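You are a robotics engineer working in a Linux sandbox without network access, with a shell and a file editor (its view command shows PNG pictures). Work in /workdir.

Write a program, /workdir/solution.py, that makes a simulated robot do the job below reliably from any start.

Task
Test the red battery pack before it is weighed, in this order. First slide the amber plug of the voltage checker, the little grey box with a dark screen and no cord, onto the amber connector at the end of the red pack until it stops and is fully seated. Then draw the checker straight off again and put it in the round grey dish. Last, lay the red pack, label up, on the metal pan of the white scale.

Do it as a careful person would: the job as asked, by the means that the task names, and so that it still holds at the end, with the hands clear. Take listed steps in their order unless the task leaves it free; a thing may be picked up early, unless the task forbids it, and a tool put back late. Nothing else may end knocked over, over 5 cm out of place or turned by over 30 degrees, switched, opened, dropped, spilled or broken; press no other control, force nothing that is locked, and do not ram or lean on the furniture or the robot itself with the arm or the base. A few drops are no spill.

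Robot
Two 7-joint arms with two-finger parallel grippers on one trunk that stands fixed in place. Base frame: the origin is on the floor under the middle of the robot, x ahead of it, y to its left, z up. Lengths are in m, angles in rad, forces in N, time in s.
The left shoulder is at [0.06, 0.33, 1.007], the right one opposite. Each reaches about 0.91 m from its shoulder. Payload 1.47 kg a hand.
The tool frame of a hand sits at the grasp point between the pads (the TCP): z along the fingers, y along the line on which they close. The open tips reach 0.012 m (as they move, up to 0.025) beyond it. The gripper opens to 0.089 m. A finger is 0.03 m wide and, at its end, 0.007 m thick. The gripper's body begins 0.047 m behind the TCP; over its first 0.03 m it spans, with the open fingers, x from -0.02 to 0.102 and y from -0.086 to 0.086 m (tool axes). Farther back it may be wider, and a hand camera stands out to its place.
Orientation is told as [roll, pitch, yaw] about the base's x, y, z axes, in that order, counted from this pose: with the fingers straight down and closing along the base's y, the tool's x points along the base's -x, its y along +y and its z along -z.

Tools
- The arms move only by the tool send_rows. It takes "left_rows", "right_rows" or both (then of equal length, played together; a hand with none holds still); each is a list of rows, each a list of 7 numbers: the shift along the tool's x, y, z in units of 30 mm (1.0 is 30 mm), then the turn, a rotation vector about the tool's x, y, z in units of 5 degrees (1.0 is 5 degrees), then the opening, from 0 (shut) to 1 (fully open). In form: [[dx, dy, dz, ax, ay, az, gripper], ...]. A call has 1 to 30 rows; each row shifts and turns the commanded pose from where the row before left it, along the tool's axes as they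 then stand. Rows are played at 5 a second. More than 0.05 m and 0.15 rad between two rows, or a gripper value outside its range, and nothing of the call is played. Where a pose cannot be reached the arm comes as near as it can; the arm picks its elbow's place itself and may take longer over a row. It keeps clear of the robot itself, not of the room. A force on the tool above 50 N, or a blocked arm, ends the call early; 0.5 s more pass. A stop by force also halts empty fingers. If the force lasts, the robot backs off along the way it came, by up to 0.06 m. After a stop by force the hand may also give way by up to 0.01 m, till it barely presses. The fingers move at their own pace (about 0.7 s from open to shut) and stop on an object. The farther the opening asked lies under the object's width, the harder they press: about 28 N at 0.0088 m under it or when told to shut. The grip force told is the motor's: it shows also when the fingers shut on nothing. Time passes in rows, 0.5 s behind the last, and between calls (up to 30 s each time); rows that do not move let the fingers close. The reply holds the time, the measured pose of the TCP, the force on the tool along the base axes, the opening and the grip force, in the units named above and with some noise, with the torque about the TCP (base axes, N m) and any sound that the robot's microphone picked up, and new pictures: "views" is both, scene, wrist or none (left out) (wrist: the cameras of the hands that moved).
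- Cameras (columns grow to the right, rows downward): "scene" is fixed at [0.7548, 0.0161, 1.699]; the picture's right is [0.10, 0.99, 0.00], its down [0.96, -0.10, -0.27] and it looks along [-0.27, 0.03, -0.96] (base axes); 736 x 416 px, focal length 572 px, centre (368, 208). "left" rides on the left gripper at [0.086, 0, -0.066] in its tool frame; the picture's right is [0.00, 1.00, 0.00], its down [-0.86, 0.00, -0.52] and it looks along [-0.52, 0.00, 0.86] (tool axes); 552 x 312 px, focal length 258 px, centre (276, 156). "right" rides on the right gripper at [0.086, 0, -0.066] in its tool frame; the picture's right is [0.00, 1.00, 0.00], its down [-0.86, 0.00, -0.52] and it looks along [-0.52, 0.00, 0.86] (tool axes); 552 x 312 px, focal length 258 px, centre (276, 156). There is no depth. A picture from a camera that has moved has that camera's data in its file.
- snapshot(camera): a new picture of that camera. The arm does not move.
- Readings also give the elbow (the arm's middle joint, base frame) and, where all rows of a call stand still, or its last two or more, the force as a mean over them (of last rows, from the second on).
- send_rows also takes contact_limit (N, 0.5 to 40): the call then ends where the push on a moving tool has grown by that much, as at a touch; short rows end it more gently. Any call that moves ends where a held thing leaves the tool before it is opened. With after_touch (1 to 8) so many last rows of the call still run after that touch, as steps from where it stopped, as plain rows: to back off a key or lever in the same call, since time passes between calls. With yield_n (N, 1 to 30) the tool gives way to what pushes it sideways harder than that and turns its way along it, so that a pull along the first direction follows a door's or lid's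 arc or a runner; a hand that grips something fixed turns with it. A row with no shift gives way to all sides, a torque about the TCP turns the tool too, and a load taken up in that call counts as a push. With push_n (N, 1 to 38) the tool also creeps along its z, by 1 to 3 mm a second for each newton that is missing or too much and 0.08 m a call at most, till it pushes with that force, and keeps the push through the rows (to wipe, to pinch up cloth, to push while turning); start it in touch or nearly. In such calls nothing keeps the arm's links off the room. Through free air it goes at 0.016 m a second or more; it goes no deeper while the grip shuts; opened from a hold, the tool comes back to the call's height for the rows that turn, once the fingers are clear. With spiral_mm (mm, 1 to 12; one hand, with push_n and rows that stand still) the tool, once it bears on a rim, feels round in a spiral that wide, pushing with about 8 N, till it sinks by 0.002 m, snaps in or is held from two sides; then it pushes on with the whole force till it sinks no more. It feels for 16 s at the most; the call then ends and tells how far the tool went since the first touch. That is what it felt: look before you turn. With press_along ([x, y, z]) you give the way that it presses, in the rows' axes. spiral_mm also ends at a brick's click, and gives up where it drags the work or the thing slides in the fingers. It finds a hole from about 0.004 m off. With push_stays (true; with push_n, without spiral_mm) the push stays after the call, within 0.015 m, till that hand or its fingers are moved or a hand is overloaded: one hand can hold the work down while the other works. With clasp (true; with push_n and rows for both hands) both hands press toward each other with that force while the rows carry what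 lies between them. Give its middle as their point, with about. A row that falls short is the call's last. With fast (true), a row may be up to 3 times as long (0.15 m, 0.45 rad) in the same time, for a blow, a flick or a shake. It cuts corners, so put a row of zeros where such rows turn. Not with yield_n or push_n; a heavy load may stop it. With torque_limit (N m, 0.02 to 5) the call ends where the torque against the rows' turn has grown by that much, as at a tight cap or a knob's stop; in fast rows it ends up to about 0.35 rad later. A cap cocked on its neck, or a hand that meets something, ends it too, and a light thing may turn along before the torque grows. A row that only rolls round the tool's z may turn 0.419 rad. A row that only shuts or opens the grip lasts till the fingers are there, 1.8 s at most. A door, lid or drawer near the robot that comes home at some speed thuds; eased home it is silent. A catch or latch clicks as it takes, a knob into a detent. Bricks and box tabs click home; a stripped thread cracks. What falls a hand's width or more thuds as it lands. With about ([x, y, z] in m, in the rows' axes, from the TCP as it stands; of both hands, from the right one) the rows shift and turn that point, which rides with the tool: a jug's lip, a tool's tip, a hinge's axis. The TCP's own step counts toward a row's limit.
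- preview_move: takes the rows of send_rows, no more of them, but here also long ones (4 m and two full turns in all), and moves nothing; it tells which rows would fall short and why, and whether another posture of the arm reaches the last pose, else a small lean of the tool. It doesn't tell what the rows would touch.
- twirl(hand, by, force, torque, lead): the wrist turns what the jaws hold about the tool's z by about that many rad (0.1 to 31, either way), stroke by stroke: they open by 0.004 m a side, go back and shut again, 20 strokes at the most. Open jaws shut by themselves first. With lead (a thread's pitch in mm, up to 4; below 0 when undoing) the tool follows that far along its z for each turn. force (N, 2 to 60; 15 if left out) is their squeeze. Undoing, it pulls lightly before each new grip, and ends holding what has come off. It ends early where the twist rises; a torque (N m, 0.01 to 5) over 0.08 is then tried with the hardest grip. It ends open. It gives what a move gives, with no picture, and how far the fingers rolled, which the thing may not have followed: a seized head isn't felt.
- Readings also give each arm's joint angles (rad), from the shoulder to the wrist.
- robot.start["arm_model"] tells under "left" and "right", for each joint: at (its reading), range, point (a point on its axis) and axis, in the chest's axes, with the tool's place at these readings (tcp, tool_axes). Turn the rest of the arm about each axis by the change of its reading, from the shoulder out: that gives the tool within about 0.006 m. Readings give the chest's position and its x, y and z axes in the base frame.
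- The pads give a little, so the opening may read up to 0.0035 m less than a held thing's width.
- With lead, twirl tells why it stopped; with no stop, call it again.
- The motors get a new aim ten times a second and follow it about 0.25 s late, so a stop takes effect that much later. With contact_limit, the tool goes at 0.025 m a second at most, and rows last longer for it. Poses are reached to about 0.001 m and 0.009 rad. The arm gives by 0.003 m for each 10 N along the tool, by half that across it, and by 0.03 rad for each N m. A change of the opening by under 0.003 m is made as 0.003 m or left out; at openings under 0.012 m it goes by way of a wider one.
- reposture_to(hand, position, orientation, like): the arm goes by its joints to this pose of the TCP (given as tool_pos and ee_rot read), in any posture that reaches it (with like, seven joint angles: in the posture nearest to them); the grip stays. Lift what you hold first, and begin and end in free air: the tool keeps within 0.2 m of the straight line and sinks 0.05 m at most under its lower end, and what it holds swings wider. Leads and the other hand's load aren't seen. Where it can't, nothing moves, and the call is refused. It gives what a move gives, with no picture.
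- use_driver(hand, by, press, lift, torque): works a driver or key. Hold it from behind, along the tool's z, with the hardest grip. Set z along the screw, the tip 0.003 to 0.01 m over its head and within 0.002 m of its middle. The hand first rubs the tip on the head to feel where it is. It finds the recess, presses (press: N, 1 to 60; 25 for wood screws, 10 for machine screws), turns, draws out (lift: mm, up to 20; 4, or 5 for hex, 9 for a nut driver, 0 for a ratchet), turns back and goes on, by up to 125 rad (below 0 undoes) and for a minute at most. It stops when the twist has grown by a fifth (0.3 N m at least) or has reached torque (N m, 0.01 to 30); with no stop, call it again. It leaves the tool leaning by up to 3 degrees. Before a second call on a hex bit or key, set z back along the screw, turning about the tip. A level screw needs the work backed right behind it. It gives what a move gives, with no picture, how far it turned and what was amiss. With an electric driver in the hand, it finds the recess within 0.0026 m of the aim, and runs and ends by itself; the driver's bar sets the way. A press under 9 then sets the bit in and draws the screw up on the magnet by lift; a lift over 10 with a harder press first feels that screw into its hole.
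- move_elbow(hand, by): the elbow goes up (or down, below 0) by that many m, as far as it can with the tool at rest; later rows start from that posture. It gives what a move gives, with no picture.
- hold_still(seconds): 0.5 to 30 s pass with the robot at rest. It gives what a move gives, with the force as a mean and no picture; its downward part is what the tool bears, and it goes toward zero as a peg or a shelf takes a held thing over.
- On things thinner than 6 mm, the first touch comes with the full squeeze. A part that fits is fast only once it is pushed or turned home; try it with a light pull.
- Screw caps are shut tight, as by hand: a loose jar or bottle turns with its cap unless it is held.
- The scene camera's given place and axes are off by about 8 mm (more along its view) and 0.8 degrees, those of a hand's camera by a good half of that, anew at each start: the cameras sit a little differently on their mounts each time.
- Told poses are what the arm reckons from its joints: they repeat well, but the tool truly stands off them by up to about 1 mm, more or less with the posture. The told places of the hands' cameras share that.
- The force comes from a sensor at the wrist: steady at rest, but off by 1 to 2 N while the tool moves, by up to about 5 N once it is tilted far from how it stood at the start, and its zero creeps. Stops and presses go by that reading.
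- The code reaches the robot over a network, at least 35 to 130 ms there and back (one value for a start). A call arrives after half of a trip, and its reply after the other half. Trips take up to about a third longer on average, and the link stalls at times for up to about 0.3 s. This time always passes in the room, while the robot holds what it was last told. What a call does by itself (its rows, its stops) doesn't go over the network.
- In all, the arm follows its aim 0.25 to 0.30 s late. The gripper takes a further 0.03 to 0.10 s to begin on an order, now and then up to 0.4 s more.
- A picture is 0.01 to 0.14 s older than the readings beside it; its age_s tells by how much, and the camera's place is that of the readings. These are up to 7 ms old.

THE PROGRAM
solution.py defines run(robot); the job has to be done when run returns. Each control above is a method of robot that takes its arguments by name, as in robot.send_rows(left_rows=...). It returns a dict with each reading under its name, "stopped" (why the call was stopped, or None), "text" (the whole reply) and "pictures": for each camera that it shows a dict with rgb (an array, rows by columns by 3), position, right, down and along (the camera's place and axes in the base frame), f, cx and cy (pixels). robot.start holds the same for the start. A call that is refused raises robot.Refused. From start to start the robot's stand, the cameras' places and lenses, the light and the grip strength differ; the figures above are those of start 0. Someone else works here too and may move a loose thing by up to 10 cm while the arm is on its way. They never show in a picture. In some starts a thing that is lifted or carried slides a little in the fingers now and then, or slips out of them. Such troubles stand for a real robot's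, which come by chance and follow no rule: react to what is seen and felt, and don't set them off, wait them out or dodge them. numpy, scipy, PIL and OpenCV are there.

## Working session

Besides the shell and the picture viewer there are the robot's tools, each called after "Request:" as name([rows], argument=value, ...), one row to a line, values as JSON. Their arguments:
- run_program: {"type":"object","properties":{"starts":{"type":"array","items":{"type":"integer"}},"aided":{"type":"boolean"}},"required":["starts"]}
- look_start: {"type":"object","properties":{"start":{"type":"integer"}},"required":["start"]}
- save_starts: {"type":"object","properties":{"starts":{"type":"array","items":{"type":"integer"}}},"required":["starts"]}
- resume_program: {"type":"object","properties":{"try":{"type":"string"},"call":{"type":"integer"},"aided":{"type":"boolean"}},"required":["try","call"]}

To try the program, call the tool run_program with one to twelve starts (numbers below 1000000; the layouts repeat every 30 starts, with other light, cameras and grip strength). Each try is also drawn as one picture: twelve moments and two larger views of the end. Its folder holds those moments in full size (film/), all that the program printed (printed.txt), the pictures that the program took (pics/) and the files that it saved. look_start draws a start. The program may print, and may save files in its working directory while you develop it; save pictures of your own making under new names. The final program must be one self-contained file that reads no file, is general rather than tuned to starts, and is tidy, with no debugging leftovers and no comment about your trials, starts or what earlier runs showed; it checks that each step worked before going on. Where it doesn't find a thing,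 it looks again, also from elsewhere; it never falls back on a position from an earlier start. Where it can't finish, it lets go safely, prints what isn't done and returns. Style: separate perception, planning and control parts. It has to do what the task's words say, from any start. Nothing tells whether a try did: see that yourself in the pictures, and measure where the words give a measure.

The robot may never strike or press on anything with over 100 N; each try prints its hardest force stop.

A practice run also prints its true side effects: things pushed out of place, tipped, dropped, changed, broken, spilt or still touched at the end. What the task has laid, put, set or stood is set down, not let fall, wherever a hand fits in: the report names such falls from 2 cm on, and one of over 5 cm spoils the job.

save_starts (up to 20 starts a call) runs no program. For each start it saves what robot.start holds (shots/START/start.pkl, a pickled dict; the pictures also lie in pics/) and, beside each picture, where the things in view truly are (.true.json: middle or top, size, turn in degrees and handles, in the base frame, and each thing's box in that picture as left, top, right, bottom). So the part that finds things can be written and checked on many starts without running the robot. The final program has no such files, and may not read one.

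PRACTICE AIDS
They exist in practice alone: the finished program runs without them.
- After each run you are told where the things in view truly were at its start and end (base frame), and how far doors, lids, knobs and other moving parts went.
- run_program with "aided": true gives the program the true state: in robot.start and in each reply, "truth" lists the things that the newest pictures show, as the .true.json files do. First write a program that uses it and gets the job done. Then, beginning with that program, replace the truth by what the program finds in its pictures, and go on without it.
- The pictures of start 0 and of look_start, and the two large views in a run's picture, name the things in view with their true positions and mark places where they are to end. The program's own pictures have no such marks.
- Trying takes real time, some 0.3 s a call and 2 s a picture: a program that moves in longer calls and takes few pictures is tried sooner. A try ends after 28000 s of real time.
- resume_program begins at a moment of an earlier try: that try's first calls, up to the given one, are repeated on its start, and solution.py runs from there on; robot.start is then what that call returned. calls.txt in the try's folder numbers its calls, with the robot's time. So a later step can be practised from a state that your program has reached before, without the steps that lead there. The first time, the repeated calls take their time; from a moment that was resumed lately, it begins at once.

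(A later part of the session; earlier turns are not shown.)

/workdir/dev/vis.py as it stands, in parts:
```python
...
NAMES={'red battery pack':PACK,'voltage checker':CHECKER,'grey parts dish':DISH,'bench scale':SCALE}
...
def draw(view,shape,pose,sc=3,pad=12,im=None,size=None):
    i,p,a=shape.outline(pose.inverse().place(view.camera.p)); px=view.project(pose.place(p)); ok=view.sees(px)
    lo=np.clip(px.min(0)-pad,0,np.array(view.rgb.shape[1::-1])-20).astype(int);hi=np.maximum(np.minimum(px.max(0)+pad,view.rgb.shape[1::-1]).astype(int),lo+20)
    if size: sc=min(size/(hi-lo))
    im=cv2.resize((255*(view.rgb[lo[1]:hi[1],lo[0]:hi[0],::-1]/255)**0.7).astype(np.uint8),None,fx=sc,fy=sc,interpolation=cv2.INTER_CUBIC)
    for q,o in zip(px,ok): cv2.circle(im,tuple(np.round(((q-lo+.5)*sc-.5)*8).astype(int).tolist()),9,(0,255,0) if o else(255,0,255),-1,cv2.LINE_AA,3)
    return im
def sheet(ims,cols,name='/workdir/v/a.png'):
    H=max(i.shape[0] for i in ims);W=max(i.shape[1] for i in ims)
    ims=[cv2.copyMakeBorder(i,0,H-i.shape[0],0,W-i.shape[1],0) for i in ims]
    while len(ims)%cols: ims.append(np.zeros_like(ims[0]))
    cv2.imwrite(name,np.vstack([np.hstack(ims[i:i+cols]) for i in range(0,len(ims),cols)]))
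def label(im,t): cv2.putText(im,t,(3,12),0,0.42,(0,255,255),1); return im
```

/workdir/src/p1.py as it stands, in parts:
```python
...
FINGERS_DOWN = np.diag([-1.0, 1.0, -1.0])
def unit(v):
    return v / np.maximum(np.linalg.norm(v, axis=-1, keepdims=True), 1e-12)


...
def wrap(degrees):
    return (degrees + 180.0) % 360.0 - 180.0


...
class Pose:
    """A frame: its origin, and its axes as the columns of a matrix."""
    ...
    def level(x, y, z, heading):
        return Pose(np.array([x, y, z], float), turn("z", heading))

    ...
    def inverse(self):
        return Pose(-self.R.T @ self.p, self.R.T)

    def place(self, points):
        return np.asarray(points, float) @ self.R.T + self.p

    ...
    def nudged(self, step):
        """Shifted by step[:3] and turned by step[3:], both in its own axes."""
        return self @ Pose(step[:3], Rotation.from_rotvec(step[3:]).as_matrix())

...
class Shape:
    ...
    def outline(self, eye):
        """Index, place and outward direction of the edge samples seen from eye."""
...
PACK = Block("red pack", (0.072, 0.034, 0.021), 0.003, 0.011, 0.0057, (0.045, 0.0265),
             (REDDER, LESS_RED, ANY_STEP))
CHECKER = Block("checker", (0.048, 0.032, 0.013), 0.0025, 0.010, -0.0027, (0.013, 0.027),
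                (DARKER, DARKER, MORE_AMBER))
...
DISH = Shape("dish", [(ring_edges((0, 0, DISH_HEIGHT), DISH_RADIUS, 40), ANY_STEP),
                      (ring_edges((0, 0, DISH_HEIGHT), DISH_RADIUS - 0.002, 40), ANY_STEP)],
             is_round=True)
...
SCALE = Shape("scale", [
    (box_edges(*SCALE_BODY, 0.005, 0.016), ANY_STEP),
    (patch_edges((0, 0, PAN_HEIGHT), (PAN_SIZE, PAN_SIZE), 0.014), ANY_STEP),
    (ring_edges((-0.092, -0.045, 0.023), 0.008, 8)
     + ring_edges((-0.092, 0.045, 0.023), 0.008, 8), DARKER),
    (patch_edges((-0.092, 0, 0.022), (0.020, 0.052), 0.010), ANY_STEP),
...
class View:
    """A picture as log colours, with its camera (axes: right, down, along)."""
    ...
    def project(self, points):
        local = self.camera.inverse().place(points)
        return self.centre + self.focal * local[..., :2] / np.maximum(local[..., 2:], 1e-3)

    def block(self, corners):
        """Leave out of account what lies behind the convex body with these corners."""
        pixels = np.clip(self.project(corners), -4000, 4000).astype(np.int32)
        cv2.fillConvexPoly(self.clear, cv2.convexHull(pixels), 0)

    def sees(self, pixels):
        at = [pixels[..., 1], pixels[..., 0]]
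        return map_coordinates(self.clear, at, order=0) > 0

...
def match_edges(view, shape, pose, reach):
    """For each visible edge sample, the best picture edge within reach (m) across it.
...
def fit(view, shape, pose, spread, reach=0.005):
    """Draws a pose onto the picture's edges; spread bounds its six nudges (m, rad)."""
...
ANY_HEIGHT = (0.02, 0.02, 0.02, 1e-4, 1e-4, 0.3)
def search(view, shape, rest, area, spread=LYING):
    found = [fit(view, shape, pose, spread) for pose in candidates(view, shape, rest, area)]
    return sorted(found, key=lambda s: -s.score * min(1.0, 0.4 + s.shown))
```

Request:
run_program(starts=[0,1,2,4,5,6,7,8], aided=true)

```text
start 0: the program ran to its end; ended at 33 s after 28 calls; force stops 0; side effects: none; picture: runs/011_start0/film.png
truly, at the start (base frame, m): red battery pack middle [0.711, 0.0, 0.76], turned -90.0 degrees; voltage checker middle [0.621, 0.17, 0.756], turned -90.0 degrees; grey parts dish middle [0.59, 0.27, 0.76], turned -90.0 degrees; scale pan top [0.664, -0.21, 0.78], turned -90.0 degrees; scale power button middle [0.572, -0.165, 0.772], slid to -0.0 (shut 0.0, open 0.002); tare button middle [0.572, -0.255, 0.772], slid to -0.0 (shut 0.0, open 0.002); bench scale middle [0.64, -0.21, 0.761], turned -90.0 degrees; scale pan middle [0.664, -0.21, 0.778], slid to 0.0001 (shut -0.001, open 0.004)
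truly, at the end (base frame, m): red battery pack middle [0.711, 0.0, 0.76], turned -90.0 degrees; voltage checker middle [0.621, 0.17, 0.756], turned -90.0 degrees; grey parts dish middle [0.59, 0.27, 0.76], turned -90.0 degrees; scale pan top [0.664, -0.21, 0.78], turned -90.0 degrees; tare button middle [0.572, -0.255, 0.772], slid to -0.0 (shut 0.0, open 0.002); scale power button middle [0.572, -0.165, 0.772], slid to -0.0 (shut 0.0, open 0.002); bench scale middle [0.64, -0.21, 0.761], turned -90.0 degrees; scale pan middle [0.664, -0.21, 0.778], slid to 0.0001 (shut -0.001, open 0.004)
truly, parts that move: scale power button slides from 0 (shut) to 2 (open) mm: -0 at the start, -0 to -0 on the way, -0 at the end; tare button slides from 0 (shut) to 2 (open) mm: -0 at the start, -0 to -0 on the way, -0 at the end; scale pan slides from -1 (shut) to 4 (open) mm: 0.1 at the start, 0.1 to 0.1 on the way, 0.1 at the end; pliers handle turns from 0 (shut) to 35 (open) degrees: -0 at the start, -0 to -0 on the way, -0 at the end
ame': 'tare button', 'centre': [0.572, -0.255, 0.772], 'handles': [[0.572, -0.255, 0.774]], 'moves': 'slides', 'axis': [0.0, 0.0, -1.0], 'now': -0.0, 'shut_open': [0.0, 0.002]}, {'name': 'long-nose pliers', 'centre': [0.945, 0.194, 0.759], 'size': [0.148, 0.033, 0.011], 'yaw': -85.0, 'tilt': 0, 'foot_top_z': [0.753, 0.765]}, {'name': 'pliers handle', 'centre': [0.962, 0.21, 0.759], 'moves': 'turns', 'axis': [-0.01, 0.0, -1.0], 'pivot': [0.954, 0.173, 0.755], 'now': -0.0, 'shut_open': [0.0, 35.0]}], 'pictures': {}}
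{'stopped': None, 'text': 'right hand would fall short: row 1 (row 1: the arm is stretched; short by 0.164 m and 0.0 rad; no clear posture reaches the last pose from here)', 'right hand would fall short': 'row 1 (row 1: the arm is stretched; short by 0.164 m and 0.0 rad; no clear posture reaches the last pose from here)', 'truth': [{'name': 'red battery pack', 'centre': [0.711, 0.0, 0.76], 'size': [0.034, 0.021, 0.083], 'yaw': -90.0, 'tilt': 90, 'foot_top_z': [0.75, 0.771]}, {'name': 'voltage checker', 'centre': [0.621, 0.17, 0.756], 'size': [0.032, 0.013, 0.058], 'yaw': -90.0, 'tilt': 90, 'foot_top_z': [0.75, 0.763]}, {'name': 'grey parts dish', 'centre': [0.59, 0.27, 0.76], 'size': [0.092, 0.088, 0.02], 'yaw': -90.0, 'tilt': 0, 'foot_top_z': [0.75, 0.77]}, {'name': 'scale pan', 'top': [0.664, -0.21, 0.78], 'size': [0.12, 0.12], 'yaw': -90.0}, {'name': 'scale power button', 'centre': [0.572, -0.165, 0.772], 'handles': [[0.572, -0.165, 0.774]], 'moves': 'slides', 'axis': [0.0, 0.0, -1.0], 'now': -0.0, 'shut_open': [0.0, 0.002]}, {'name': 'scale pan', 'centre': [0.664, -0.21, 0.778], 'moves': 'slides', 'axis': [0.0, 0.0, -1.0], 'now': 0.0001, 'shut_open': [-0.001, 0.004]}, {'name': 'bench scale', 'centre': [0.64, -0.21, 0.761], 'size': [0.13, 0.18, 0.022], 'yaw': -90.0, 'tilt': 0, 'foot_top_z': [0.75, 0.772]}, {'name': 'tare button', 'centre': [0.572, -0.255, 0.772], 'handles': [[0.572, -0.255, 0.774]], 'moves': 'slides', 'axis': [0.0, 0.0, -1.0], 'now': -0.0, 'shut_open': [0.0, 0.002]}, {'name': 'long-nose pliers', 'centre': [0.945, 0.194, 0.759], 'size': [0.148, 0.033, 0.011], 'yaw': -85.0, 'tilt': 0, 'foot_top_z': [0.753, 0.765]}, {'name': 'pliers handle', 'centre': [0.962, 0.21, 0.759], 'moves': 'turns', 'axis': [-0.01, 0.0, -1.0], 'pivot': [0.954, 0.173, 0.755], 'now':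 -0.0, 'shut_open': [0.0, 35.0]}], 'pictures': {}}
right [0.56, -0.269, -0.599, 2.316, -0.183, 0.878, 0.066] 22.5
left [0.03, -0.218, -0.098, 2.313, -0.012, 0.874, -0.063] 33.1

start 1: the program ran to its end; ended at 35 s after 22 calls; force stops 0; side effects: none; picture: runs/011_start1/film.png
truly, at the start (base frame, m): red battery pack middle [0.711, -0.1, 0.76], turned -90.0 degrees; voltage checker middle [0.621, 0.07, 0.756], turned -90.0 degrees; grey parts dish middle [0.59, 0.17, 0.76], turned -90.0 degrees; scale pan top [0.664, -0.31, 0.78], turned -90.0 degrees; scale power button middle [0.572, -0.265, 0.772], slid to -0.0 (shut 0.0, open 0.002); tare button middle [0.572, -0.355, 0.772], slid to -0.0 (shut 0.0, open 0.002); bench scale middle [0.64, -0.31, 0.761], turned -90.0 degrees; scale pan middle [0.664, -0.31, 0.778], slid to 0.0001 (shut -0.001, open 0.004)
truly, at the end (base frame, m): red battery pack middle [0.711, -0.1, 0.76], turned -90.0 degrees; voltage checker middle [0.621, 0.07, 0.756], turned -90.0 degrees; grey parts dish middle [0.59, 0.17, 0.76], turned -90.0 degrees; scale pan top [0.664, -0.31, 0.78], turned -90.0 degrees; tare button middle [0.572, -0.355, 0.772], slid to -0.0 (shut 0.0, open 0.002); scale power button middle [0.572, -0.265, 0.772], slid to -0.0 (shut 0.0, open 0.002); bench scale middle [0.64, -0.31, 0.761], turned -90.0 degrees; scale pan middle [0.664, -0.31, 0.778], slid to 0.0001 (shut -0.001, open 0.004)
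truly, parts that move: scale power button slides from 0 (shut) to 2 (open) mm: -0 at the start, -0 to -0 on the way, -0 at the end; tare button slides from 0 (shut) to 2 (open) mm: -0 at the start, -0 to -0 on the way, -0 at the end; scale pan slides from -1 (shut) to 4 (open) mm: 0.1 at the start, 0.1 to 0.1 on the way, 0.1 at the end; pliers handle turns from 0 (shut) to 35 (open) degrees: -0 at the start, -0 to -0 on the way, -0 at the end
right [0.41, -0.241, -0.461, 2.309, -0.122, 0.878, 0.024] [0.5001, -0.3606, 0.9699] 3.7 None
left [0.387, -0.239, -0.438, 2.309, -0.122, 0.881, 0.021] [0.4995, 0.3607, 0.9701] 7.8 None
right [0.822, -0.335, -0.836, 2.309, -0.312, 0.902, 0.168] 22.1
left [-0.056, -0.213, -0.019, 2.307, 0.019, 0.878, -0.084] 35.0

start 2: the program ran to its end; ended at 31 s after 22 calls; force stops 0; side effects: none; picture: runs/011_start2/film.png
truly, at the start (base frame, m): red battery pack middle [0.711, -0.05, 0.76], turned -90.0 degrees; voltage checker middle [0.621, 0.12, 0.756], turned -90.0 degrees; grey parts dish middle [0.59, 0.22, 0.76], turned -90.0 degrees; scale pan top [0.664, -0.26, 0.78], turned -90.0 degrees; scale power button middle [0.572, -0.215, 0.772], slid to -0.0 (shut 0.0, open 0.002); tare button middle [0.572, -0.305, 0.772], slid to -0.0 (shut 0.0, open 0.002); bench scale middle [0.64, -0.26, 0.761], turned -90.0 degrees; scale pan middle [0.664, -0.26, 0.778], slid to 0.0001 (shut -0.001, open 0.004)
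truly, at the end (base frame, m): red battery pack middle [0.711, -0.05, 0.76], turned -90.0 degrees; voltage checker middle [0.621, 0.12, 0.756], turned -90.0 degrees; grey parts dish middle [0.59, 0.22, 0.76], turned -90.0 degrees; scale pan top [0.664, -0.26, 0.78], turned -90.0 degrees; tare button middle [0.572, -0.305, 0.772], slid to -0.0 (shut 0.0, open 0.002); scale power button middle [0.572, -0.215, 0.772], slid to -0.0 (shut 0.0, open 0.002); bench scale middle [0.64, -0.26, 0.761], turned -90.0 degrees; scale pan middle [0.664, -0.26, 0.778], slid to 0.0001 (shut -0.001, open 0.004)
truly, parts that move: scale power button slides from 0 (shut) to 2 (open) mm: -0 at the start, -0 to -0 on the way, -0 at the end; tare button slides from 0 (shut) to 2 (open) mm: -0 at the start, -0 to -0 on the way, -0 at the end; scale pan slides from -1 (shut) to 4 (open) mm: 0.1 at the start, 0.1 to 0.1 on the way, 0.1 at the end; motor bell turns from 0 (shut) to 360 (open) degrees: 0 at the start, 0 to 0 on the way, 0 at the end; pliers handle turns from 0 (shut) to 35 (open) degrees: -0 at the start, -0 to -0 on the way, -0 at the end
right [0.442, -0.248, -0.489, 2.311, -0.136, 0.881, 0.035] [0.4996, -0.3602, 0.9698] 3.6 None
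left [0.384, -0.241, -0.435, 2.313, -0.12, 0.876, 0.024] [0.4998, 0.3605, 0.9701] 7.4 None
right [0.668, -0.279, -0.698, 2.304, -0.222, 0.892, 0.091] 20.4
left [-0.047, -0.218, -0.028, 2.314, 0.019, 0.867, -0.091] 30.6

start 4: the program ran to its end; ended at 32 s after 22 calls; force stops 0; side effects: none; picture: runs/011_start4/film.png
truly, at the start (base frame, m): red battery pack middle [0.711, -0.1, 0.76], turned -90.0 degrees; voltage checker middle [0.621, 0.07, 0.756], turned -90.0 degrees; grey parts dish middle [0.59, 0.17, 0.76], turned -90.0 degrees; scale pan top [0.664, -0.31, 0.78], turned -90.0 degrees; scale power button middle [0.572, -0.265, 0.772], slid to -0.0 (shut 0.0, open 0.002); tare button middle [0.572, -0.355, 0.772], slid to -0.0 (shut 0.0, open 0.002); bench scale middle [0.64, -0.31, 0.761], turned -90.0 degrees; scale pan middle [0.664, -0.31, 0.778], slid to 0.0001 (shut -0.001, open 0.004)
truly, at the end (base frame, m): red battery pack middle [0.711, -0.1, 0.76], turned -90.0 degrees; voltage checker middle [0.621, 0.07, 0.756], turned -90.0 degrees; grey parts dish middle [0.59, 0.17, 0.76], turned -90.0 degrees; scale pan top [0.664, -0.31, 0.78], turned -90.0 degrees; tare button middle [0.572, -0.355, 0.772], slid to -0.0 (shut 0.0, open 0.002); scale power button middle [0.572, -0.265, 0.772], slid to -0.0 (shut 0.0, open 0.002); bench scale middle [0.64, -0.31, 0.761], turned -90.0 degrees; scale pan middle [0.664, -0.31, 0.778], slid to 0.0001 (shut -0.001, open 0.004)
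truly, parts that move: scale power button slides from 0 (shut) to 2 (open) mm: -0 at the start, -0 to -0 on the way, -0 at the end; tare button slides from 0 (shut) to 2 (open) mm: -0 at the start, -0 to -0 on the way, -0 at the end; scale pan slides from -1 (shut) to 4 (open) mm: 0.1 at the start, 0.1 to 0.1 on the way, 0.1 at the end; motor bell turns from 0 (shut) to 360 (open) degrees: 0 at the start, 0 to 0 on the way, 0 at the end; pliers handle turns from 0 (shut) to 35 (open) degrees: -0 at the start, -0 to -0 on the way, -0 at the end
right [0.412, -0.241, -0.461, 2.311, -0.127, 0.876, 0.026] [0.5004, -0.3603, 0.9695] 3.9 None
left [0.401, -0.237, -0.452, 2.307, -0.119, 0.881, 0.017] [0.5007, 0.3602, 0.9698] 7.6 None
right [0.824, -0.333, -0.836, 2.307, -0.311, 0.904, 0.171] 21.0
left [-0.098, -0.22, 0.024, 2.316, 0.021, 0.869, -0.091] 31.6

start 5: the program ran to its end; ended at 33 s after 22 calls; force stops 0; side effects: none; picture: runs/011_start5/film.png
truly, at the start (base frame, m): red battery pack middle [0.711, -0.05, 0.76], turned -90.0 degrees; voltage checker middle [0.621, 0.12, 0.756], turned -90.0 degrees; grey parts dish middle [0.59, 0.22, 0.76], turned -90.0 degrees; scale pan top [0.664, -0.26, 0.78], turned -90.0 degrees; scale power button middle [0.572, -0.215, 0.772], slid to -0.0 (shut 0.0, open 0.002); tare button middle [0.572, -0.305, 0.772], slid to -0.0 (shut 0.0, open 0.002); bench scale middle [0.64, -0.26, 0.761], turned -90.0 degrees; scale pan middle [0.664, -0.26, 0.778], slid to 0.0001 (shut -0.001, open 0.004)
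truly, at the end (base frame, m): red battery pack middle [0.711, -0.05, 0.76], turned -90.0 degrees; voltage checker middle [0.621, 0.12, 0.756], turned -90.0 degrees; grey parts dish middle [0.59, 0.22, 0.76], turned -90.0 degrees; scale pan top [0.664, -0.26, 0.78], turned -90.0 degrees; tare button middle [0.572, -0.305, 0.772], slid to -0.0 (shut 0.0, open 0.002); scale power button middle [0.572, -0.215, 0.772], slid to -0.0 (shut 0.0, open 0.002); bench scale middle [0.64, -0.26, 0.761], turned -90.0 degrees; scale pan middle [0.664, -0.26, 0.778], slid to 0.0001 (shut -0.001, open 0.004)
truly, parts that move: scale power button slides from 0 (shut) to 2 (open) mm: -0 at the start, -0 to -0 on the way, -0 at the end; tare button slides from 0 (shut) to 2 (open) mm: -0 at the start, -0 to -0 on the way, -0 at the end; scale pan slides from -1 (shut) to 4 (open) mm: 0.1 at the start, 0.1 to 0.1 on the way, 0.1 at the end; motor bell turns from 0 (shut) to 360 (open) degrees: 0 at the start, 0 to 0 on the way, 0 at the end; motor bell turns from 0 (shut) to 360 (open) degrees: 0 at the start, 0 to 0 on the way, 0 at the end; motor bell turns from 0 (shut) to 360 (open) degrees: 0 at the start, 0 to 0 on the way, 0 at the end; pliers handle turns from 0 (shut) to 35 (open) degrees: -0 at the start, -0 to -0 on the way, -0 at the end
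right [0.408, -0.244, -0.456, 2.313, -0.126, 0.874, 0.026] [0.5002, -0.3599, 0.9701] 3.7 None
left [0.431, -0.243, -0.476, 2.309, -0.134, 0.88, 0.031] [0.5003, 0.3601, 0.9696] 7.6 None
right [0.658, -0.288, -0.689, 2.311, -0.227, 0.89, 0.101] 22.2
left [-0.023, -0.222, -0.051, 2.323, 0.007, 0.862, -0.075] 33.0

start 6: the program ran to its end; ended at 31 s after 28 calls; force stops 0; side effects: none; picture: runs/011_start6/film.png
truly, at the start (base frame, m): red battery pack middle [0.711, 0.0, 0.76], turned -90.0 degrees; voltage checker middle [0.621, 0.17, 0.756], turned -90.0 degrees; grey parts dish middle [0.59, 0.27, 0.76], turned -90.0 degrees; scale pan top [0.664, -0.21, 0.78], turned -90.0 degrees; scale power button middle [0.572, -0.165, 0.772], slid to -0.0 (shut 0.0, open 0.002); tare button middle [0.572, -0.255, 0.772], slid to -0.0 (shut 0.0, open 0.002); bench scale middle [0.64, -0.21, 0.761], turned -90.0 degrees; scale pan middle [0.664, -0.21, 0.778], slid to 0.0001 (shut -0.001, open 0.004)
truly, at the end (base frame, m): red battery pack middle [0.711, 0.0, 0.76], turned -90.0 degrees; voltage checker middle [0.621, 0.17, 0.756], turned -90.0 degrees; grey parts dish middle [0.59, 0.27, 0.76], turned -90.0 degrees; scale pan top [0.664, -0.21, 0.78], turned -90.0 degrees; tare button middle [0.572, -0.255, 0.772], slid to -0.0 (shut 0.0, open 0.002); scale power button middle [0.572, -0.165, 0.772], slid to -0.0 (shut 0.0, open 0.002); bench scale middle [0.64, -0.21, 0.761], turned -90.0 degrees; scale pan middle [0.664, -0.21, 0.778], slid to 0.0001 (shut -0.001, open 0.004)
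truly, parts that move: scale power button slides from 0 (shut) to 2 (open) mm: -0 at the start, -0 to -0 on the way, -0 at the end; tare button slides from 0 (shut) to 2 (open) mm: -0 at the start, -0 to -0 on the way, -0 at the end; scale pan slides from -1 (shut) to 4 (open) mm: 0.1 at the start, 0.1 to 0.1 on the way, 0.1 at the end; motor bell turns from 0 (shut) to 360 (open) degrees: 0 at the start, 0 to 0 on the way, 0 at the end; motor bell turns from 0 (shut) to 360 (open) degrees: 0 at the start, 0 to 0 on the way, 0 at the end; motor bell turns from 0 (shut) to 360 (open) degrees: 0 at the start, 0 to 0 on the way, 0 at the end; pliers handle turns from 0 (shut) to 35 (open) degrees: -0 at the start, -0 to -0 on the way, -0 at the end
 'tilt': 90, 'foot_top_z': [0.75, 0.771]}, {'name': 'voltage checker', 'centre': [0.621, 0.17, 0.756], 'size': [0.032, 0.013, 0.058], 'yaw': -90.0, 'tilt': 90, 'foot_top_z': [0.75, 0.763]}, {'name': 'grey parts dish', 'centre': [0.59, 0.27, 0.76], 'size': [0.092, 0.088, 0.02], 'yaw': -90.0, 'tilt': 0, 'foot_top_z': [0.75, 0.77]}, {'name': 'scale pan', 'top': [0.664, -0.21, 0.78], 'size': [0.12, 0.12], 'yaw': -90.0}, {'name': 'scale power button', 'centre': [0.572, -0.165, 0.772], 'handles': [[0.572, -0.165, 0.774]], 'moves': 'slides', 'axis': [0.0, 0.0, -1.0], 'now': -0.0, 'shut_open': [0.0, 0.002]}, {'name': 'scale pan', 'centre': [0.664, -0.21, 0.778], 'moves': 'slides', 'axis': [0.0, 0.0, -1.0], 'now': 0.0001, 'shut_open': [-0.001, 0.004]}, {'name': 'bench scale', 'centre': [0.64, -0.21, 0.761], 'size': [0.13, 0.18, 0.022], 'yaw': -90.0, 'tilt': 0, 'foot_top_z': [0.75, 0.772]}, {'name': 'tare button', 'centre': [0.572, -0.255, 0.772], 'handles': [[0.572, -0.255, 0.774]], 'moves': 'slides', 'axis': [0.0, 0.0, -1.0], 'now': -0.0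, 'shut_open': [0.0, 0.002]}, {'name': 'spare radio receiver', 'centre': [0.92, -0.094, 0.763], 'size': [0.193, 0.107, 0.019], 'yaw': -63.0, 'tilt': 1, 'foot_top_z': [0.752, 0.775]}, {'name': 'motor bell', 'centre': [0.936, -0.12, 0.925], 'moves': 'turns', 'axis': [0.0, 0.0, 1.0], 'pivot': [0.936, -0.12, 0.908], 'now': 0.0, 'shut_open': [0.0, 360.0]}, {'name': 'red propeller nut', 'centre': [0.936, -0.12, 0.947], 'size': [0.013, 0.011, 0.018], 'yaw': -90.0, 'tilt': 0, 'foot_top_z': [0.939, 0.956]}, {'name': 'five-wire signal lead', 'centre': [0.907, -0.156, 0.757], 'size': [0.091, 0.023, 0.005], 'yaw': -90.0, 'tilt': 0, 'foot_top_z': [0.755, 0.76]}, {'name': 'motor bell', 'centre': [0.936, 0.22, 0.925], 'moves': 'turns', 'axis': [0.0, 0.0, 1.0], 'pivot': [0.936, 0.22, 0.908], 'now': 0.0, 'shut_open': [0.0, 360.0]}, {'name': 'red propeller nut', 'centre': [0.936, 0.22, 0.947], 'size': [0.013, 0.011, 0.018], 'yaw': -90.0, 'tilt': 0, 'foot_top_z': [0.938, 0.956]}, {'name': 'long-nose pliers', 'centre': [0.945, 0.194, 0.759], 'size': [0.148, 0.033, 0.011], 'yaw': -85.0, 'tilt': 0, 'foot_top_z': [0.753, 0.765]}, {'name': 'black battery lead', 'centre': [1.015, 0.067, 0.783], 'corners': [[1.05, 0.062, 0.816], [1.004, 0.102, 0.766], [0.995, 0.073, 0.765], [1.029, 0.052, 0.796]], 'top_z': 0.816}], 'pictures': {}}
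right [0.524, -0.257, -0.567, 2.314, -0.159, 0.876, 0.047] 20.9
left [0.052, -0.218, -0.119, 2.313, -0.017, 0.871, -0.054] 30.9

start 7: the program ran to its end; ended at 33 s after 22 calls; force stops 0; side effects: none; picture: runs/011_start7/film.png
truly, at the start (base frame, m): red battery pack middle [0.711, -0.1, 0.76], turned -90.0 degrees; voltage checker middle [0.621, 0.07, 0.756], turned -90.0 degrees; grey parts dish middle [0.59, 0.17, 0.76], turned -90.0 degrees; scale pan top [0.664, -0.31, 0.78], turned -90.0 degrees; scale power button middle [0.572, -0.265, 0.772], slid to -0.0 (shut 0.0, open 0.002); tare button middle [0.572, -0.355, 0.772], slid to -0.0 (shut 0.0, open 0.002); bench scale middle [0.64, -0.31, 0.761], turned -90.0 degrees; scale pan middle [0.664, -0.31, 0.778], slid to 0.0001 (shut -0.001, open 0.004)
truly, at the end (base frame, m): red battery pack middle [0.711, -0.1, 0.76], turned -90.0 degrees; voltage checker middle [0.621, 0.07, 0.756], turned -90.0 degrees; grey parts dish middle [0.59, 0.17, 0.76], turned -90.0 degrees; scale pan top [0.664, -0.31, 0.78], turned -90.0 degrees; tare button middle [0.572, -0.355, 0.772], slid to -0.0 (shut 0.0, open 0.002); scale power button middle [0.572, -0.265, 0.772], slid to -0.0 (shut 0.0, open 0.002); bench scale middle [0.64, -0.31, 0.761], turned -90.0 degrees; scale pan middle [0.664, -0.31, 0.778], slid to 0.0001 (shut -0.001, open 0.004)
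truly, parts that move: scale power button slides from 0 (shut) to 2 (open) mm: -0 at the start, -0 to -0 on the way, -0 at the end; tare button slides from 0 (shut) to 2 (open) mm: -0 at the start, -0 to -0 on the way, -0 at the end; scale pan slides from -1 (shut) to 4 (open) mm: 0.1 at the start, 0.1 to 0.1 on the way, 0.1 at the end; pliers handle turns from 0 (shut) to 35 (open) degrees: -0 at the start, -0 to -0 on the way, -0 at the end
right [0.41, -0.246, -0.457, 2.316, -0.129, 0.871, 0.031] [0.4997, -0.36, 0.9695] 3.9 None
left [0.391, -0.239, -0.442, 2.309, -0.119, 0.878, 0.019] [0.5001, 0.3603, 0.9696] 7.9 None
right [0.829, -0.339, -0.843, 2.309, -0.312, 0.906, 0.171] 22.0
left [-0.061, -0.208, -0.01, 2.3, 0.01, 0.881, -0.082] 33.0

start 8: the program ran to its end; ended at 31 s after 22 calls; force stops 0; side effects: none; picture: runs/011_start8/film.png
truly, at the start (base frame, m): red battery pack middle [0.711, -0.05, 0.76], turned -90.0 degrees; voltage checker middle [0.621, 0.12, 0.756], turned -90.0 degrees; grey parts dish middle [0.59, 0.22, 0.76], turned -90.0 degrees; scale pan top [0.664, -0.26, 0.78], turned -90.0 degrees; scale power button middle [0.572, -0.215, 0.772], slid to -0.0 (shut 0.0, open 0.002); tare button middle [0.572, -0.305, 0.772], slid to -0.0 (shut 0.0, open 0.002); bench scale middle [0.64, -0.26, 0.761], turned -90.0 degrees; scale pan middle [0.664, -0.26, 0.778], slid to 0.0001 (shut -0.001, open 0.004)
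truly, at the end (base frame, m): red battery pack middle [0.711, -0.05, 0.76], turned -90.0 degrees; voltage checker middle [0.621, 0.12, 0.756], turned -90.0 degrees; grey parts dish middle [0.59, 0.22, 0.76], turned -90.0 degrees; scale pan top [0.664, -0.26, 0.78], turned -90.0 degrees; tare button middle [0.572, -0.305, 0.772], slid to -0.0 (shut 0.0, open 0.002); scale power button middle [0.572, -0.215, 0.772], slid to -0.0 (shut 0.0, open 0.002); bench scale middle [0.64, -0.26, 0.761], turned -90.0 degrees; scale pan middle [0.664, -0.26, 0.778], slid to 0.0001 (shut -0.001, open 0.004)
truly, parts that move: scale power button slides from 0 (shut) to 2 (open) mm: -0 at the start, -0 to -0 on the way, -0 at the end; tare button slides from 0 (shut) to 2 (open) mm: -0 at the start, -0 to -0 on the way, -0 at the end; scale pan slides from -1 (shut) to 4 (open) mm: 0.1 at the start, 0.1 to 0.1 on the way, 0.1 at the end; pliers handle turns from 0 (shut) to 35 (open) degrees: -0 at the start, -0 to -0 on the way, -0 at the end
right [0.405, -0.243, -0.456, 2.311, -0.124, 0.876, 0.023] [0.5003, -0.3605, 0.9704] 3.6 None
left [0.405, -0.241, -0.454, 2.311, -0.127, 0.876, 0.026] [0.5003, 0.3605, 0.97] 7.3 None
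right [0.649, -0.279, -0.686, 2.309, -0.208, 0.885, 0.086] 20.5
left [-0.035, -0.209, -0.04, 2.304, 0.012, 0.876, -0.084] 30.7
```

```bash
cd /workdir; grep -o "^{'stopped.*'truth'" runs/011_start0/printed.txt | sed "s/'truth.*//" | cut -c1-420; python - <<'E'
import pickle,cv2,numpy as np
ims=[]
for s in (0,1,4):
    L=pickle.load(open(f'runs/011_start{s}/log.pkl','rb'))
    print([(t,c) for t,c,x in L])
    for i in (0,3,4,6):
        t,c,x=L[i]; ims.append(x['pictures'][c]['rgb'][...,::-1])
cv2.imwrite('v/a.png',np.vstack([np.hstack(ims[i::4]) for i in range(4)]))
E
```

```text
{'stopped': None, 'text': 'every row is in reach', 'every row is in reach': '', 
{'stopped': None, 'text': 'every row is in reach', 'every row is in reach': '', 
{'stopped': None, 'text': 'right hand would fall short: row 1 (row 1: the arm is stretched; short by 0.208 m and 0.0 rad; no clear posture reaches the last pose from here)', 'right hand would fall short': 'row 1 (row 1: the arm is stretched; short by 0.208 m and 0.0 rad; no clear posture reaches the last pose from here)', 
{'stopped': None, 'text': 'right hand would fall short: row 1 (row 1: joint 7 at its end (1 is at the shoulder); short by 0.0 m and 1.1 rad; another posture of the arm reaches the last pose)', 'right hand would fall short': 'row 1 (row 1: joint 7 at its end (1 is at the shoulder); short by 0.0 m and 1.1 rad; another posture of the arm reaches the last pose)', 
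{'stopped': None, 'text': 'every row is in reach', 'every row is in reach': '', 
{'stopped': None, 'text': 'right hand would fall short: row 1 (row 1: the arm is stretched; short by 0.164 m and 0.0 rad; no clear posture reaches the last pose from here)', 'right hand would fall short': 'row 1 (row 1: the arm is stretched; short by 0.164 m and 0.0 rad; no clear posture reaches the last pose from here)', 
[('park', 'right'), ('park', 'left'), ('park', 'scene'), ('look', 'right'), ('look', 'right'), ('side', 'right'), ('look', 'left'), ('side', 'left')]
[('park', 'right'), ('park', 'left'), ('park', 'scene'), ('look', 'right'), ('look', 'right'), ('side', 'right'), ('look', 'left'), ('side', 'left')]
[('park', 'right'), ('park', 'left'), ('park', 'scene'), ('look', 'right'), ('look', 'right'), ('side', 'right'), ('look', 'left'), ('side', 'left')]
```

View /workdir/v/a.png

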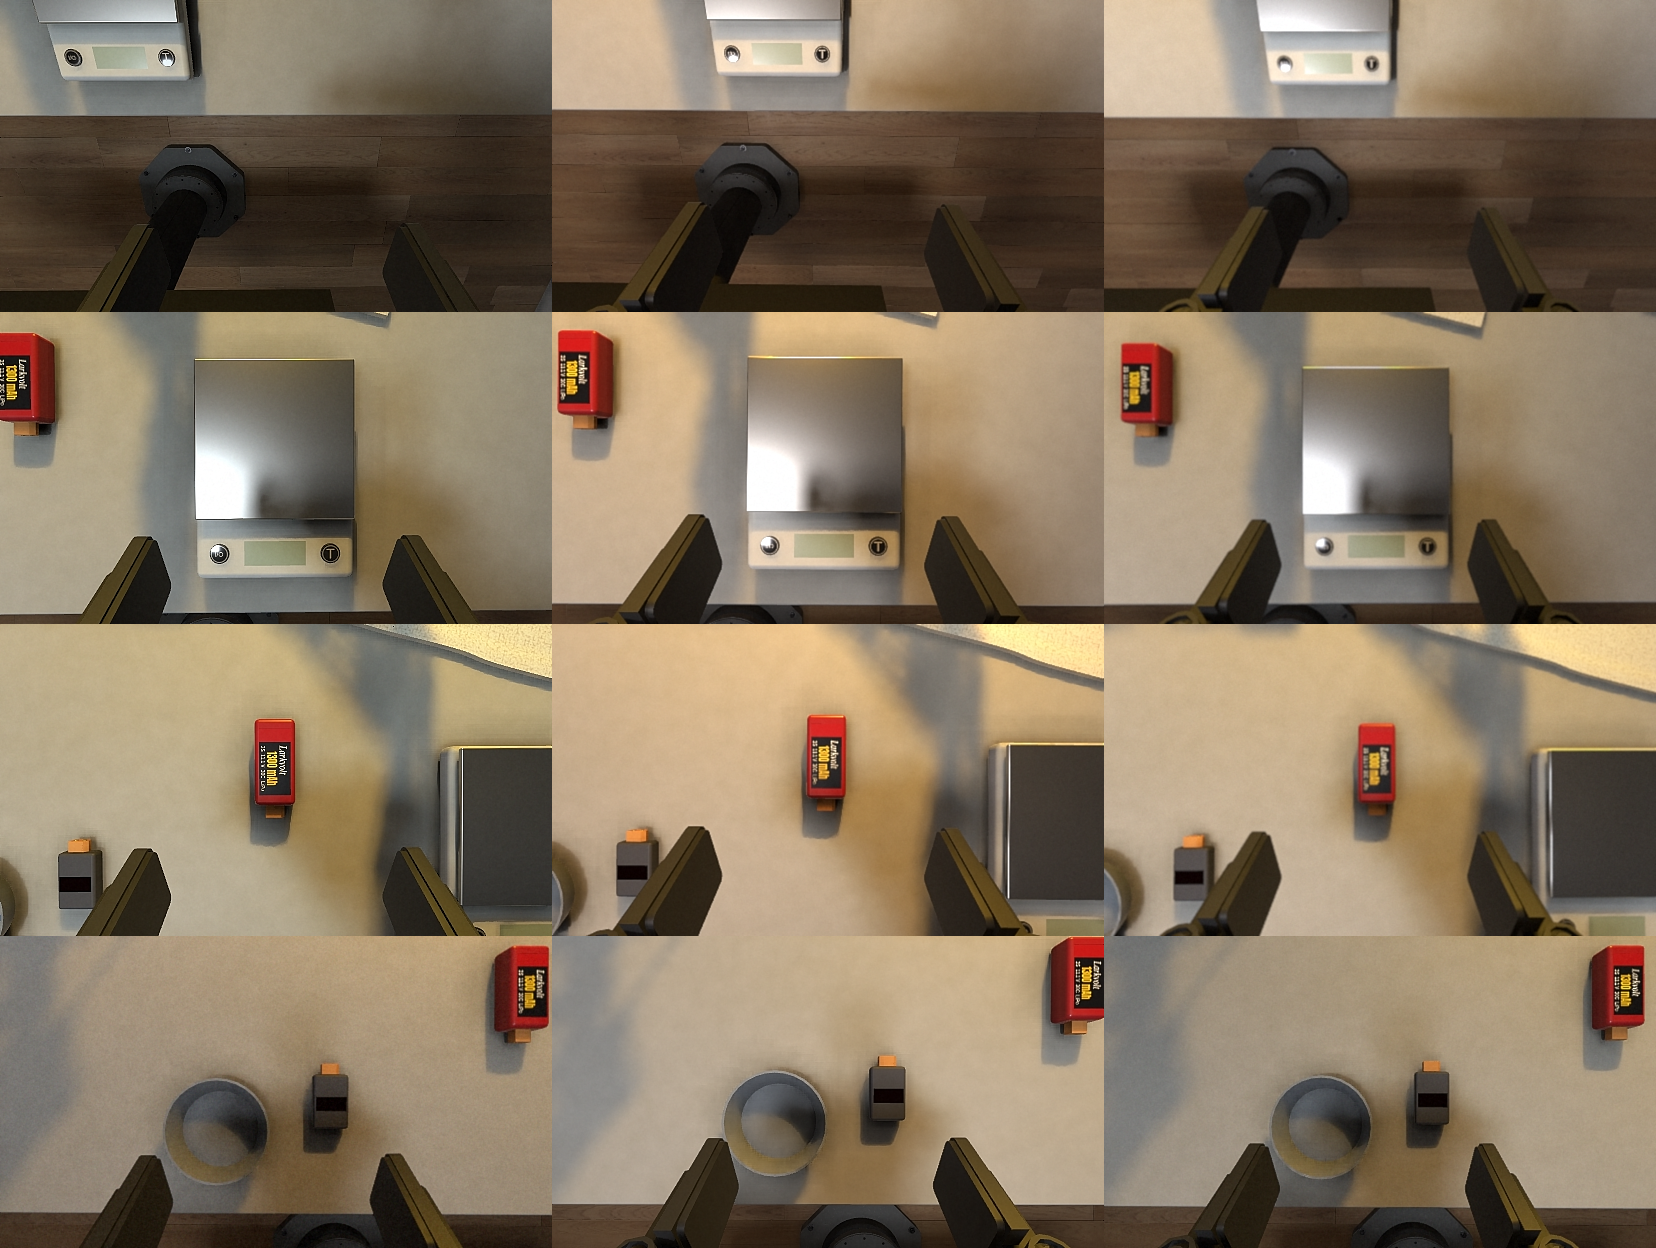

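```bash
cd /workdir; cat > dev/t6.py <<'E'
exec(open('/workdir/dev/vis.py').read())
def tool(st,h): return Pose(np.array(st[h+'_tool_pos']),Rotation.from_euler('xyz',st[h+'_ee_rot']).as_matrix()@FINGERS_DOWN)
if __name__=='__main__':
  for s in (0,1,2,4,5):
    L=pickle.load(open(f'runs/011_start{s}/log.pkl','rb'))
    for t,c,x in L:
        if c=='scene':continue
        v=View(x['pictures'][c]);m=tool(x['state'],c).inverse()@v.camera
        print(s,t,c[0],m.p*1e3,m.R[:,2],m.R[:,0],round(v.focal,1),v.centre,x['pictures'][c]['age_s'])
E
python dev/t6.py
```

```text
0 park r [ 85.4743  -0.5029 -66.2111] [-0.5167  0.0011  0.8561] [ 0.0006  1.     -0.0009] 257.7 [275.5 155.5] 0.096
0 park l [ 86.9012  -0.1819 -67.731 ] [-0.5175 -0.0007  0.8557] [-0.0008  1.      0.0004] 257.7 [275.5 155.5] 0.097
0 look r [ 85.4666  -0.0177 -66.337 ] [-0.5175  0.0003  0.8557] [ 0.      1.     -0.0004] 257.7 [275.5 155.5] 0.099
0 look r [ 85.3631   0.0826 -66.7484] [-0.5177 -0.0001  0.8556] [-0.0005  1.     -0.0002] 257.7 [275.5 155.5] 0.11
0 side r [ 85.9691   0.6453 -66.1721] [-0.5169  0.001   0.856 ] [ 0.0013  1.     -0.0005] 257.7 [275.5 155.5] 0.094
0 look l [ 87.2141  -0.3477 -67.5049] [-0.5176  0.0003  0.8556] [-0.0001  1.0001 -0.0003] 257.7 [275.5 155.5] 0.091
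0 side l [ 85.8409  -0.2812 -67.7711] [-0.5175  0.001   0.8557] [ 0.0005  1.     -0.0008] 257.7 [275.5 155.5] 0.088
1 park r [ 85.2036  -0.5197 -66.2936] [-0.5154  0.0003  0.8569] [0.0014 1.     0.0004] 257.7 [275.5 155.5] 0.029
1 park l [ 87.2212   0.4467 -67.4944] [-0.5176 -0.0001  0.8556] [0.0004 1.     0.0003] 257.7 [275.5 155.5] 0.023
1 look r [ 85.2533   0.2286 -66.7502] [-0.5167 -0.0005  0.8562] [0.001  1.     0.0012] 257.7 [275.5 155.5] 0.035
1 look r [ 85.4622  -0.0565 -66.7148] [-0.5162 -0.0007  0.8565] [-0.0001  1.      0.0007] 257.7 [275.5 155.5] 0.031
1 side r [ 86.5985   0.7908 -65.9   ] [-0.5175 -0.0003  0.8557] [0.0011 1.     0.0011] 257.7 [275.5 155.5] 0.048
1 look l [ 87.2353  -0.4746 -67.5399] [-0.5171 -0.001   0.856 ] [-0.001   1.      0.0006] 257.7 [275.5 155.5] 0.012
1 side l [ 86.3013  -0.0975 -67.503 ] [-0.5179  0.0006  0.8553] [ 0.0003  1.     -0.0006] 257.7 [275.5 155.5] 0.016
2 park r [ 87.4723  -0.2328 -66.0279] [-0.5165  0.001   0.8563] [ 0.0015  1.     -0.0003] 257.7 [275.5 155.5] 0.098
2 park l [ 86.8373   0.3644 -67.945 ] [-0.5172  0.0005  0.8559] [-0.0008  1.     -0.0011] 257.7 [275.5 155.5] 0.085
2 look r [ 86.9196  -0.4654 -65.2551] [-0.5177  0.001   0.8555] [ 0.001   1.     -0.0006] 257.7 [275.5 155.5] 0.106
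2 look r [ 87.1635   0.0921 -65.2695] [-0.5182 -0.0009  0.8552] [0.0003 1.     0.0012] 257.7 [275.5 155.5] 0.096
2 side r [ 86.4371  -0.9504 -65.9483] [-0.5174 -0.0003  0.8557] [0.0006 1.     0.0007] 257.7 [275.5 155.5] 0.106
2 look l [ 86.8542   0.0414 -67.4882] [-0.5173  0.0005  0.8558] [ 0.0005  1.     -0.0003] 257.7 [275.5 155.5] 0.097
2 side l [ 86.735    0.1873 -67.4265] [-0.5174 -0.0009  0.8558] [0.0004 1.     0.0013] 257.7 [275.5 155.5] 0.108
4 park r [ 86.2602   0.9701 -66.2939] [-0.5177  0.0016  0.8555] [0.0035 1.     0.0002] 257.7 [275.5 155.5] 0.112
4 park l [ 86.2961  -0.2815 -67.8048] [-0.5169  0.0013  0.856 ] [ 0.0012  1.     -0.0007] 257.7 [275.5 155.5] 0.134
4 look r [ 85.8668   0.9695 -66.4213] [-0.5168 -0.0006  0.8561] [0.0024 1.     0.002 ] 257.7 [275.5 155.5] 0.111
4 look r [ 86.2232   0.9693 -66.0245] [-0.5165 -0.0005  0.8563] [0.0015 1.     0.0016] 257.7 [275.5 155.5] 0.133
4 side r [ 87.2689   0.1242 -65.7746] [-0.5171  0.0001  0.8559] [0.0017 1.     0.0009] 257.7 [275.5 155.5] 0.113
4 look l [ 86.9338  -0.2895 -67.5832] [-0.5176  0.0014  0.8556] [ 0.0017  1.     -0.0007] 257.7 [275.5 155.5] 0.13
4 side l [ 86.2408   0.0785 -67.7697] [-0.5168  0.0011  0.8561] [ 0.0019  1.     -0.0001] 257.7 [275.5 155.5] 0.12
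5 park r [ 86.963   -0.8356 -65.7889] [-0.5164 -0.0008  0.8563] [0.0001 1.     0.0011] 257.7 [275.5 155.5] 0.049
5 park l [ 86.3385  -0.0167 -68.2567] [-0.5167 -0.0012  0.8562] [-0.0004  1.      0.0011] 257.7 [275.5 155.5] 0.053
5 look r [ 86.9248  -0.5653 -65.4649] [-0.5176 -0.0013  0.8557] [-0.0006  1.      0.0012] 257.7 [275.5 155.5] 0.051
5 look r [ 86.9964  -0.6966 -65.5851] [-0.5171 -0.0003  0.856 ] [-0.0007  1.     -0.0001] 257.7 [275.5 155.5] 0.041
5 side r [ 85.6325  -0.6471 -66.1268] [-0.5172  0.0007  0.8559] [ 0.0003  1.     -0.0006] 257.7 [275.5 155.5] 0.022
5 look l [ 87.1077   0.4368 -67.4999] [-0.5174 -0.0012  0.8557] [-0.0005  1.      0.0011] 257.7 [275.5 155.5] 0.027
5 side l [ 86.7005  -0.0454 -67.4608] [-0.518   0.0002  0.8555] [-0.0004  1.     -0.0005] 257.7 [275.5 155.5] 0.028
```

```bash
cd /workdir; cat > dev/cal.py <<'E'
exec(open('/workdir/dev/vis.py').read())
from scipy.optimize import least_squares
def tool(st,h): return Pose(np.array(st[h+'_tool_pos']),Rotation.from_euler('xyz',st[h+'_ee_rot']).as_matrix()@FINGERS_DOWN)
A=unit(np.array([[0,1,0],[-0.856,0,-0.517],[-0.517,0,0.856]]));MOUNT=Pose(np.array([0.086,0,-0.066]),A.T)
def truths(L):
    T={}
    for t,c,x in L:
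        for e in x['truth']:
            if e['name'] in NAMES: T[e['name']]=e
    out={}
    for n,e in T.items():
        sh=NAMES[n];hd={PACK:180,CHECKER:0,DISH:0,SCALE:0}[sh];off={PACK:0.0055,CHECKER:0.005,DISH:0,SCALE:-0.024}[sh]
        out[sh]=Pose.level(*e['centre'][:2],.75,hd)@Pose.level(-off,0,0,0)
    return out
def mask(v,T):
    for s in(-1,1):
        v.block(T.place([[x,s*y,z] for x in(-.021,.021) for y,z in((.041,.016),(.056,.016),(.041,-.03),(.075,-.03))]))
def corr(v,sh,pose,reach):
    m=match_edges(v,sh,pose,reach)
    if m is None: return None
    idx,off,st,sl=m
    i,p,a=sh.outline(pose.inverse().place(v.camera.p)); k=np.searchsorted(i,idx);p=p[k];a=a[k]
    px=v.project(pose.place(p));tg=unit(v.project(pose.place(p+1e-4*sh.tangent[idx]))-px);n=tg[:,::-1]*(1,-1)
    n*=np.sign(((v.project(pose.place(p+1e-4*a))-px)*n).sum(1))[:,None]
    return p,px+off[:,None]*n,n,st,idx
def calib(L,h,lens=False):
    TR=truths(L);obs=[]
    views=[(tool(x['state'],h),x['pictures'][h]) for t,c,x in L if c==h and t!='park']
    x=np.zeros(8)
    for it in range(4):
        obs=[]
        for T,pic in views:
            v=View(pic,T@MOUNT.nudged(x[:6]));mask(v,T);v.focal*=1+x[6]
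            for sh,pose in TR.items():
                if not v.sees(v.project(pose.p[None]))[0]:continue
                if it==0:
                    f=search(v,sh,Pose.level(0,0,.75,0),(pose.p[0]-.03,pose.p[0]+.03,pose.p[1]-.03,pose.p[1]+.03),ANY_HEIGHT)
                    f=[g for g in f if abs(wrap(g.pose.heading-pose.heading))<20]
                    if not f: continue
                    f=fit(v,sh,f[0].pose,ANY_HEIGHT,0.008)
                else: f=fit(v,sh,pose,ANY_HEIGHT,0.004)
                if f.score<.5:continue
                c=corr(v,sh,f.pose,.0015)
                obs.append((T,pose.place(c[0]),*c[1:],sh,f.score))
        def res(x,split=False):
            r=[]
            for T,P,q,n,w,*_ in obs:
                l=(T@MOUNT.nudged(x[:6])).inverse().place(P);u=l[:,:2]/l[:,2:];u=u*(1+x[7]*(u*u).sum(1))[:,None]
                r.append(((u*257.7*(1+x[6])+(275.5,155.5)-q)*n).sum(1)*(1 if split else w))
            return r if split else np.r_[np.concatenate(r),x[6:]*(1 if lens and it>1 else 1e5)]
        x=least_squares(res,x,loss='cauchy',f_scale=.7,x_scale=1e-3).x
    return x,obs,res(x,True),views
if __name__=='__main__':
  out={}
  for s in (0,1,2,4,5,6,7,8):
    L=pickle.load(open(f'runs/011_start{s}/log.pkl','rb'))
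    for h in('left','right'):
        x,obs,r,_=calib(L,h);y,_,r2,_=calib(L,h,True);out[s,h]=x
        print(s,h[0],np.round(x[:6]*1e3,1),len(obs),round(np.median(np.abs(np.concatenate(r))),2),'| lens',np.round(y*1e3,1),round(np.median(np.abs(np.concatenate(r2))),2))
  pickle.dump(out,open('dev/mounts.pkl','wb'))
E
time python dev/cal.py
```

```text
0 l [ 0.2 -4.4 -1.9  1.6 11.1  7.3] 5 0.77 | lens [  4.3 -10.  -24.1 -20.4  -5.6   1.4  98.5 -22.5] 0.69
0 r [ 2.  -4.5 11.2 -9.7 -3.   6.4] 7 1.0 | lens [ -0.8  -6.8   1.3 -19.4   7.    4.8  48.6 -16.1] 0.91
1 l [-1.4  1.2 -1.6 -7.3 -7.   6.9] 4 0.42 | lens [ -1.6   2.    1.5  -3.8  -6.    7.1 -14.4   3.6] 0.48
1 r [  5.2   3.    3.2  -1.9 -14.8  -5.5] 7 1.15 | lens [  8.2  -5.7 -17.1 -33.9 -25.3  -7.8  98.8  -4.9] 0.98
2 l [  3.6   0.2   2.3 -14.2 -10.    4. ] 5 0.55 | lens [  4.1  -1.1  -0.4 -19.6 -11.5   4.3  15.5  -6.1] 0.51
2 r [ 4.6  2.7 -3.4 -3.8  5.5  0.6] 7 1.09 | lens [  9.5  -5.4 -28.  -35.6 -12.2   0.3 118.2  -2.9] 1.03
4 l [ 6.  -1.  -7.3  1.4 -8.4  4.6] 5 0.65 | lens [  6.5  -7.3 -35.8 -22.   -9.5   3.4 122.9 -19.9] 0.54
4 r [ 4.2 -2.1 -8.7  2.9 -4.4 -5. ] 6 1.07 | lens [  2.1  -0.4 -22.8  -0.6   5.4   7.9  68.5 -16.4] 1.1
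5 l [  1.3   2.2  -1.7  -6.8 -17.9  -5.4] 5 0.46 | lens [  1.6   2.1  -2.4  -7.3 -19.   -5.6   3.3  -1.4] 0.48
5 r [ 2.1  1.9  1.8  1.2  4.  -6. ] 7 1.02 | lens [  5.6  -8.  -24.2 -36.8  -9.9  -9.1 128.2  -5.9] 0.89
6 l [ -1.5  -3.2   7.2  -2.9 -13.8  -0.6] 5 0.69 | lens [ -1.1  -3.    7.3  -2.1 -15.3  -0.9  -1.5  -0.1] 0.69
6 r [  0.6  -0.7   4.1  -6.5 -11.6  -4.6] 7 0.98 | lens [  0.2  -6.5  -8.1 -29.8  -8.7  -1.1  69.7 -23.2] 0.88
7 l [-0.2 -3.2  1.5 -7.9 -6.4  0.5] 5 0.57 | lens [ 0.1 -3.6  1.  -9.6 -7.3  0.5  3.  -2.5] 0.58
7 r [-1.2  1.8  3.3  2.6 -3.9  1. ] 7 1.07 | lens [ -2.7  -6.5  -9.7 -29.    0.6  -0.3  76.9 -26.5] 0.94
8 l [  2.3   2.5  -1.1  -2.1 -13.5   8.5] 5 0.49 | lens [  1.8   1.6  -4.7  -5.8 -11.4   9.1  15.8  -0.1] 0.54
8 r [ 5.1 -6.5 -6.8 -6.  -5.5 -2.7] 7 1.2 | lens [  6.1 -12.9 -27.2 -33.4  -9.1   1.5 105.4 -20.8] 1.07
real	0m20.762s
user	0m20.580s
sys	0m0.335s
```

```bash
cd /workdir; cat > dev/t7.py <<'E'
__name__='x';exec(open('/workdir/dev/cal.py').read())
M=pickle.load(open('dev/mounts.pkl','rb'));ims=[]
for s in (0,):
    L=pickle.load(open(f'runs/011_start{s}/log.pkl','rb'));TR=truths(L)
    for t,c,x in L[3:]:
        T=tool(x['state'],c);v=View(x['pictures'][c],T@MOUNT.nudged(M[s,c][:6]));mask(v,T)
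        for sh,pose in TR.items():
            if not v.sees(v.project(pose.p[None]))[0]:continue
            f=fit(v,sh,pose,ANY_HEIGHT,.005);d=f.pose.p-pose.p
            ims.append(label(draw(v,sh,f.pose,size=400),f'{sh.name} {c[0]} {f.score:.2f} {np.round(d*1e3,1)}'))
sheet(ims,4)
E
python dev/t7.py
```

```text
(no output)
```

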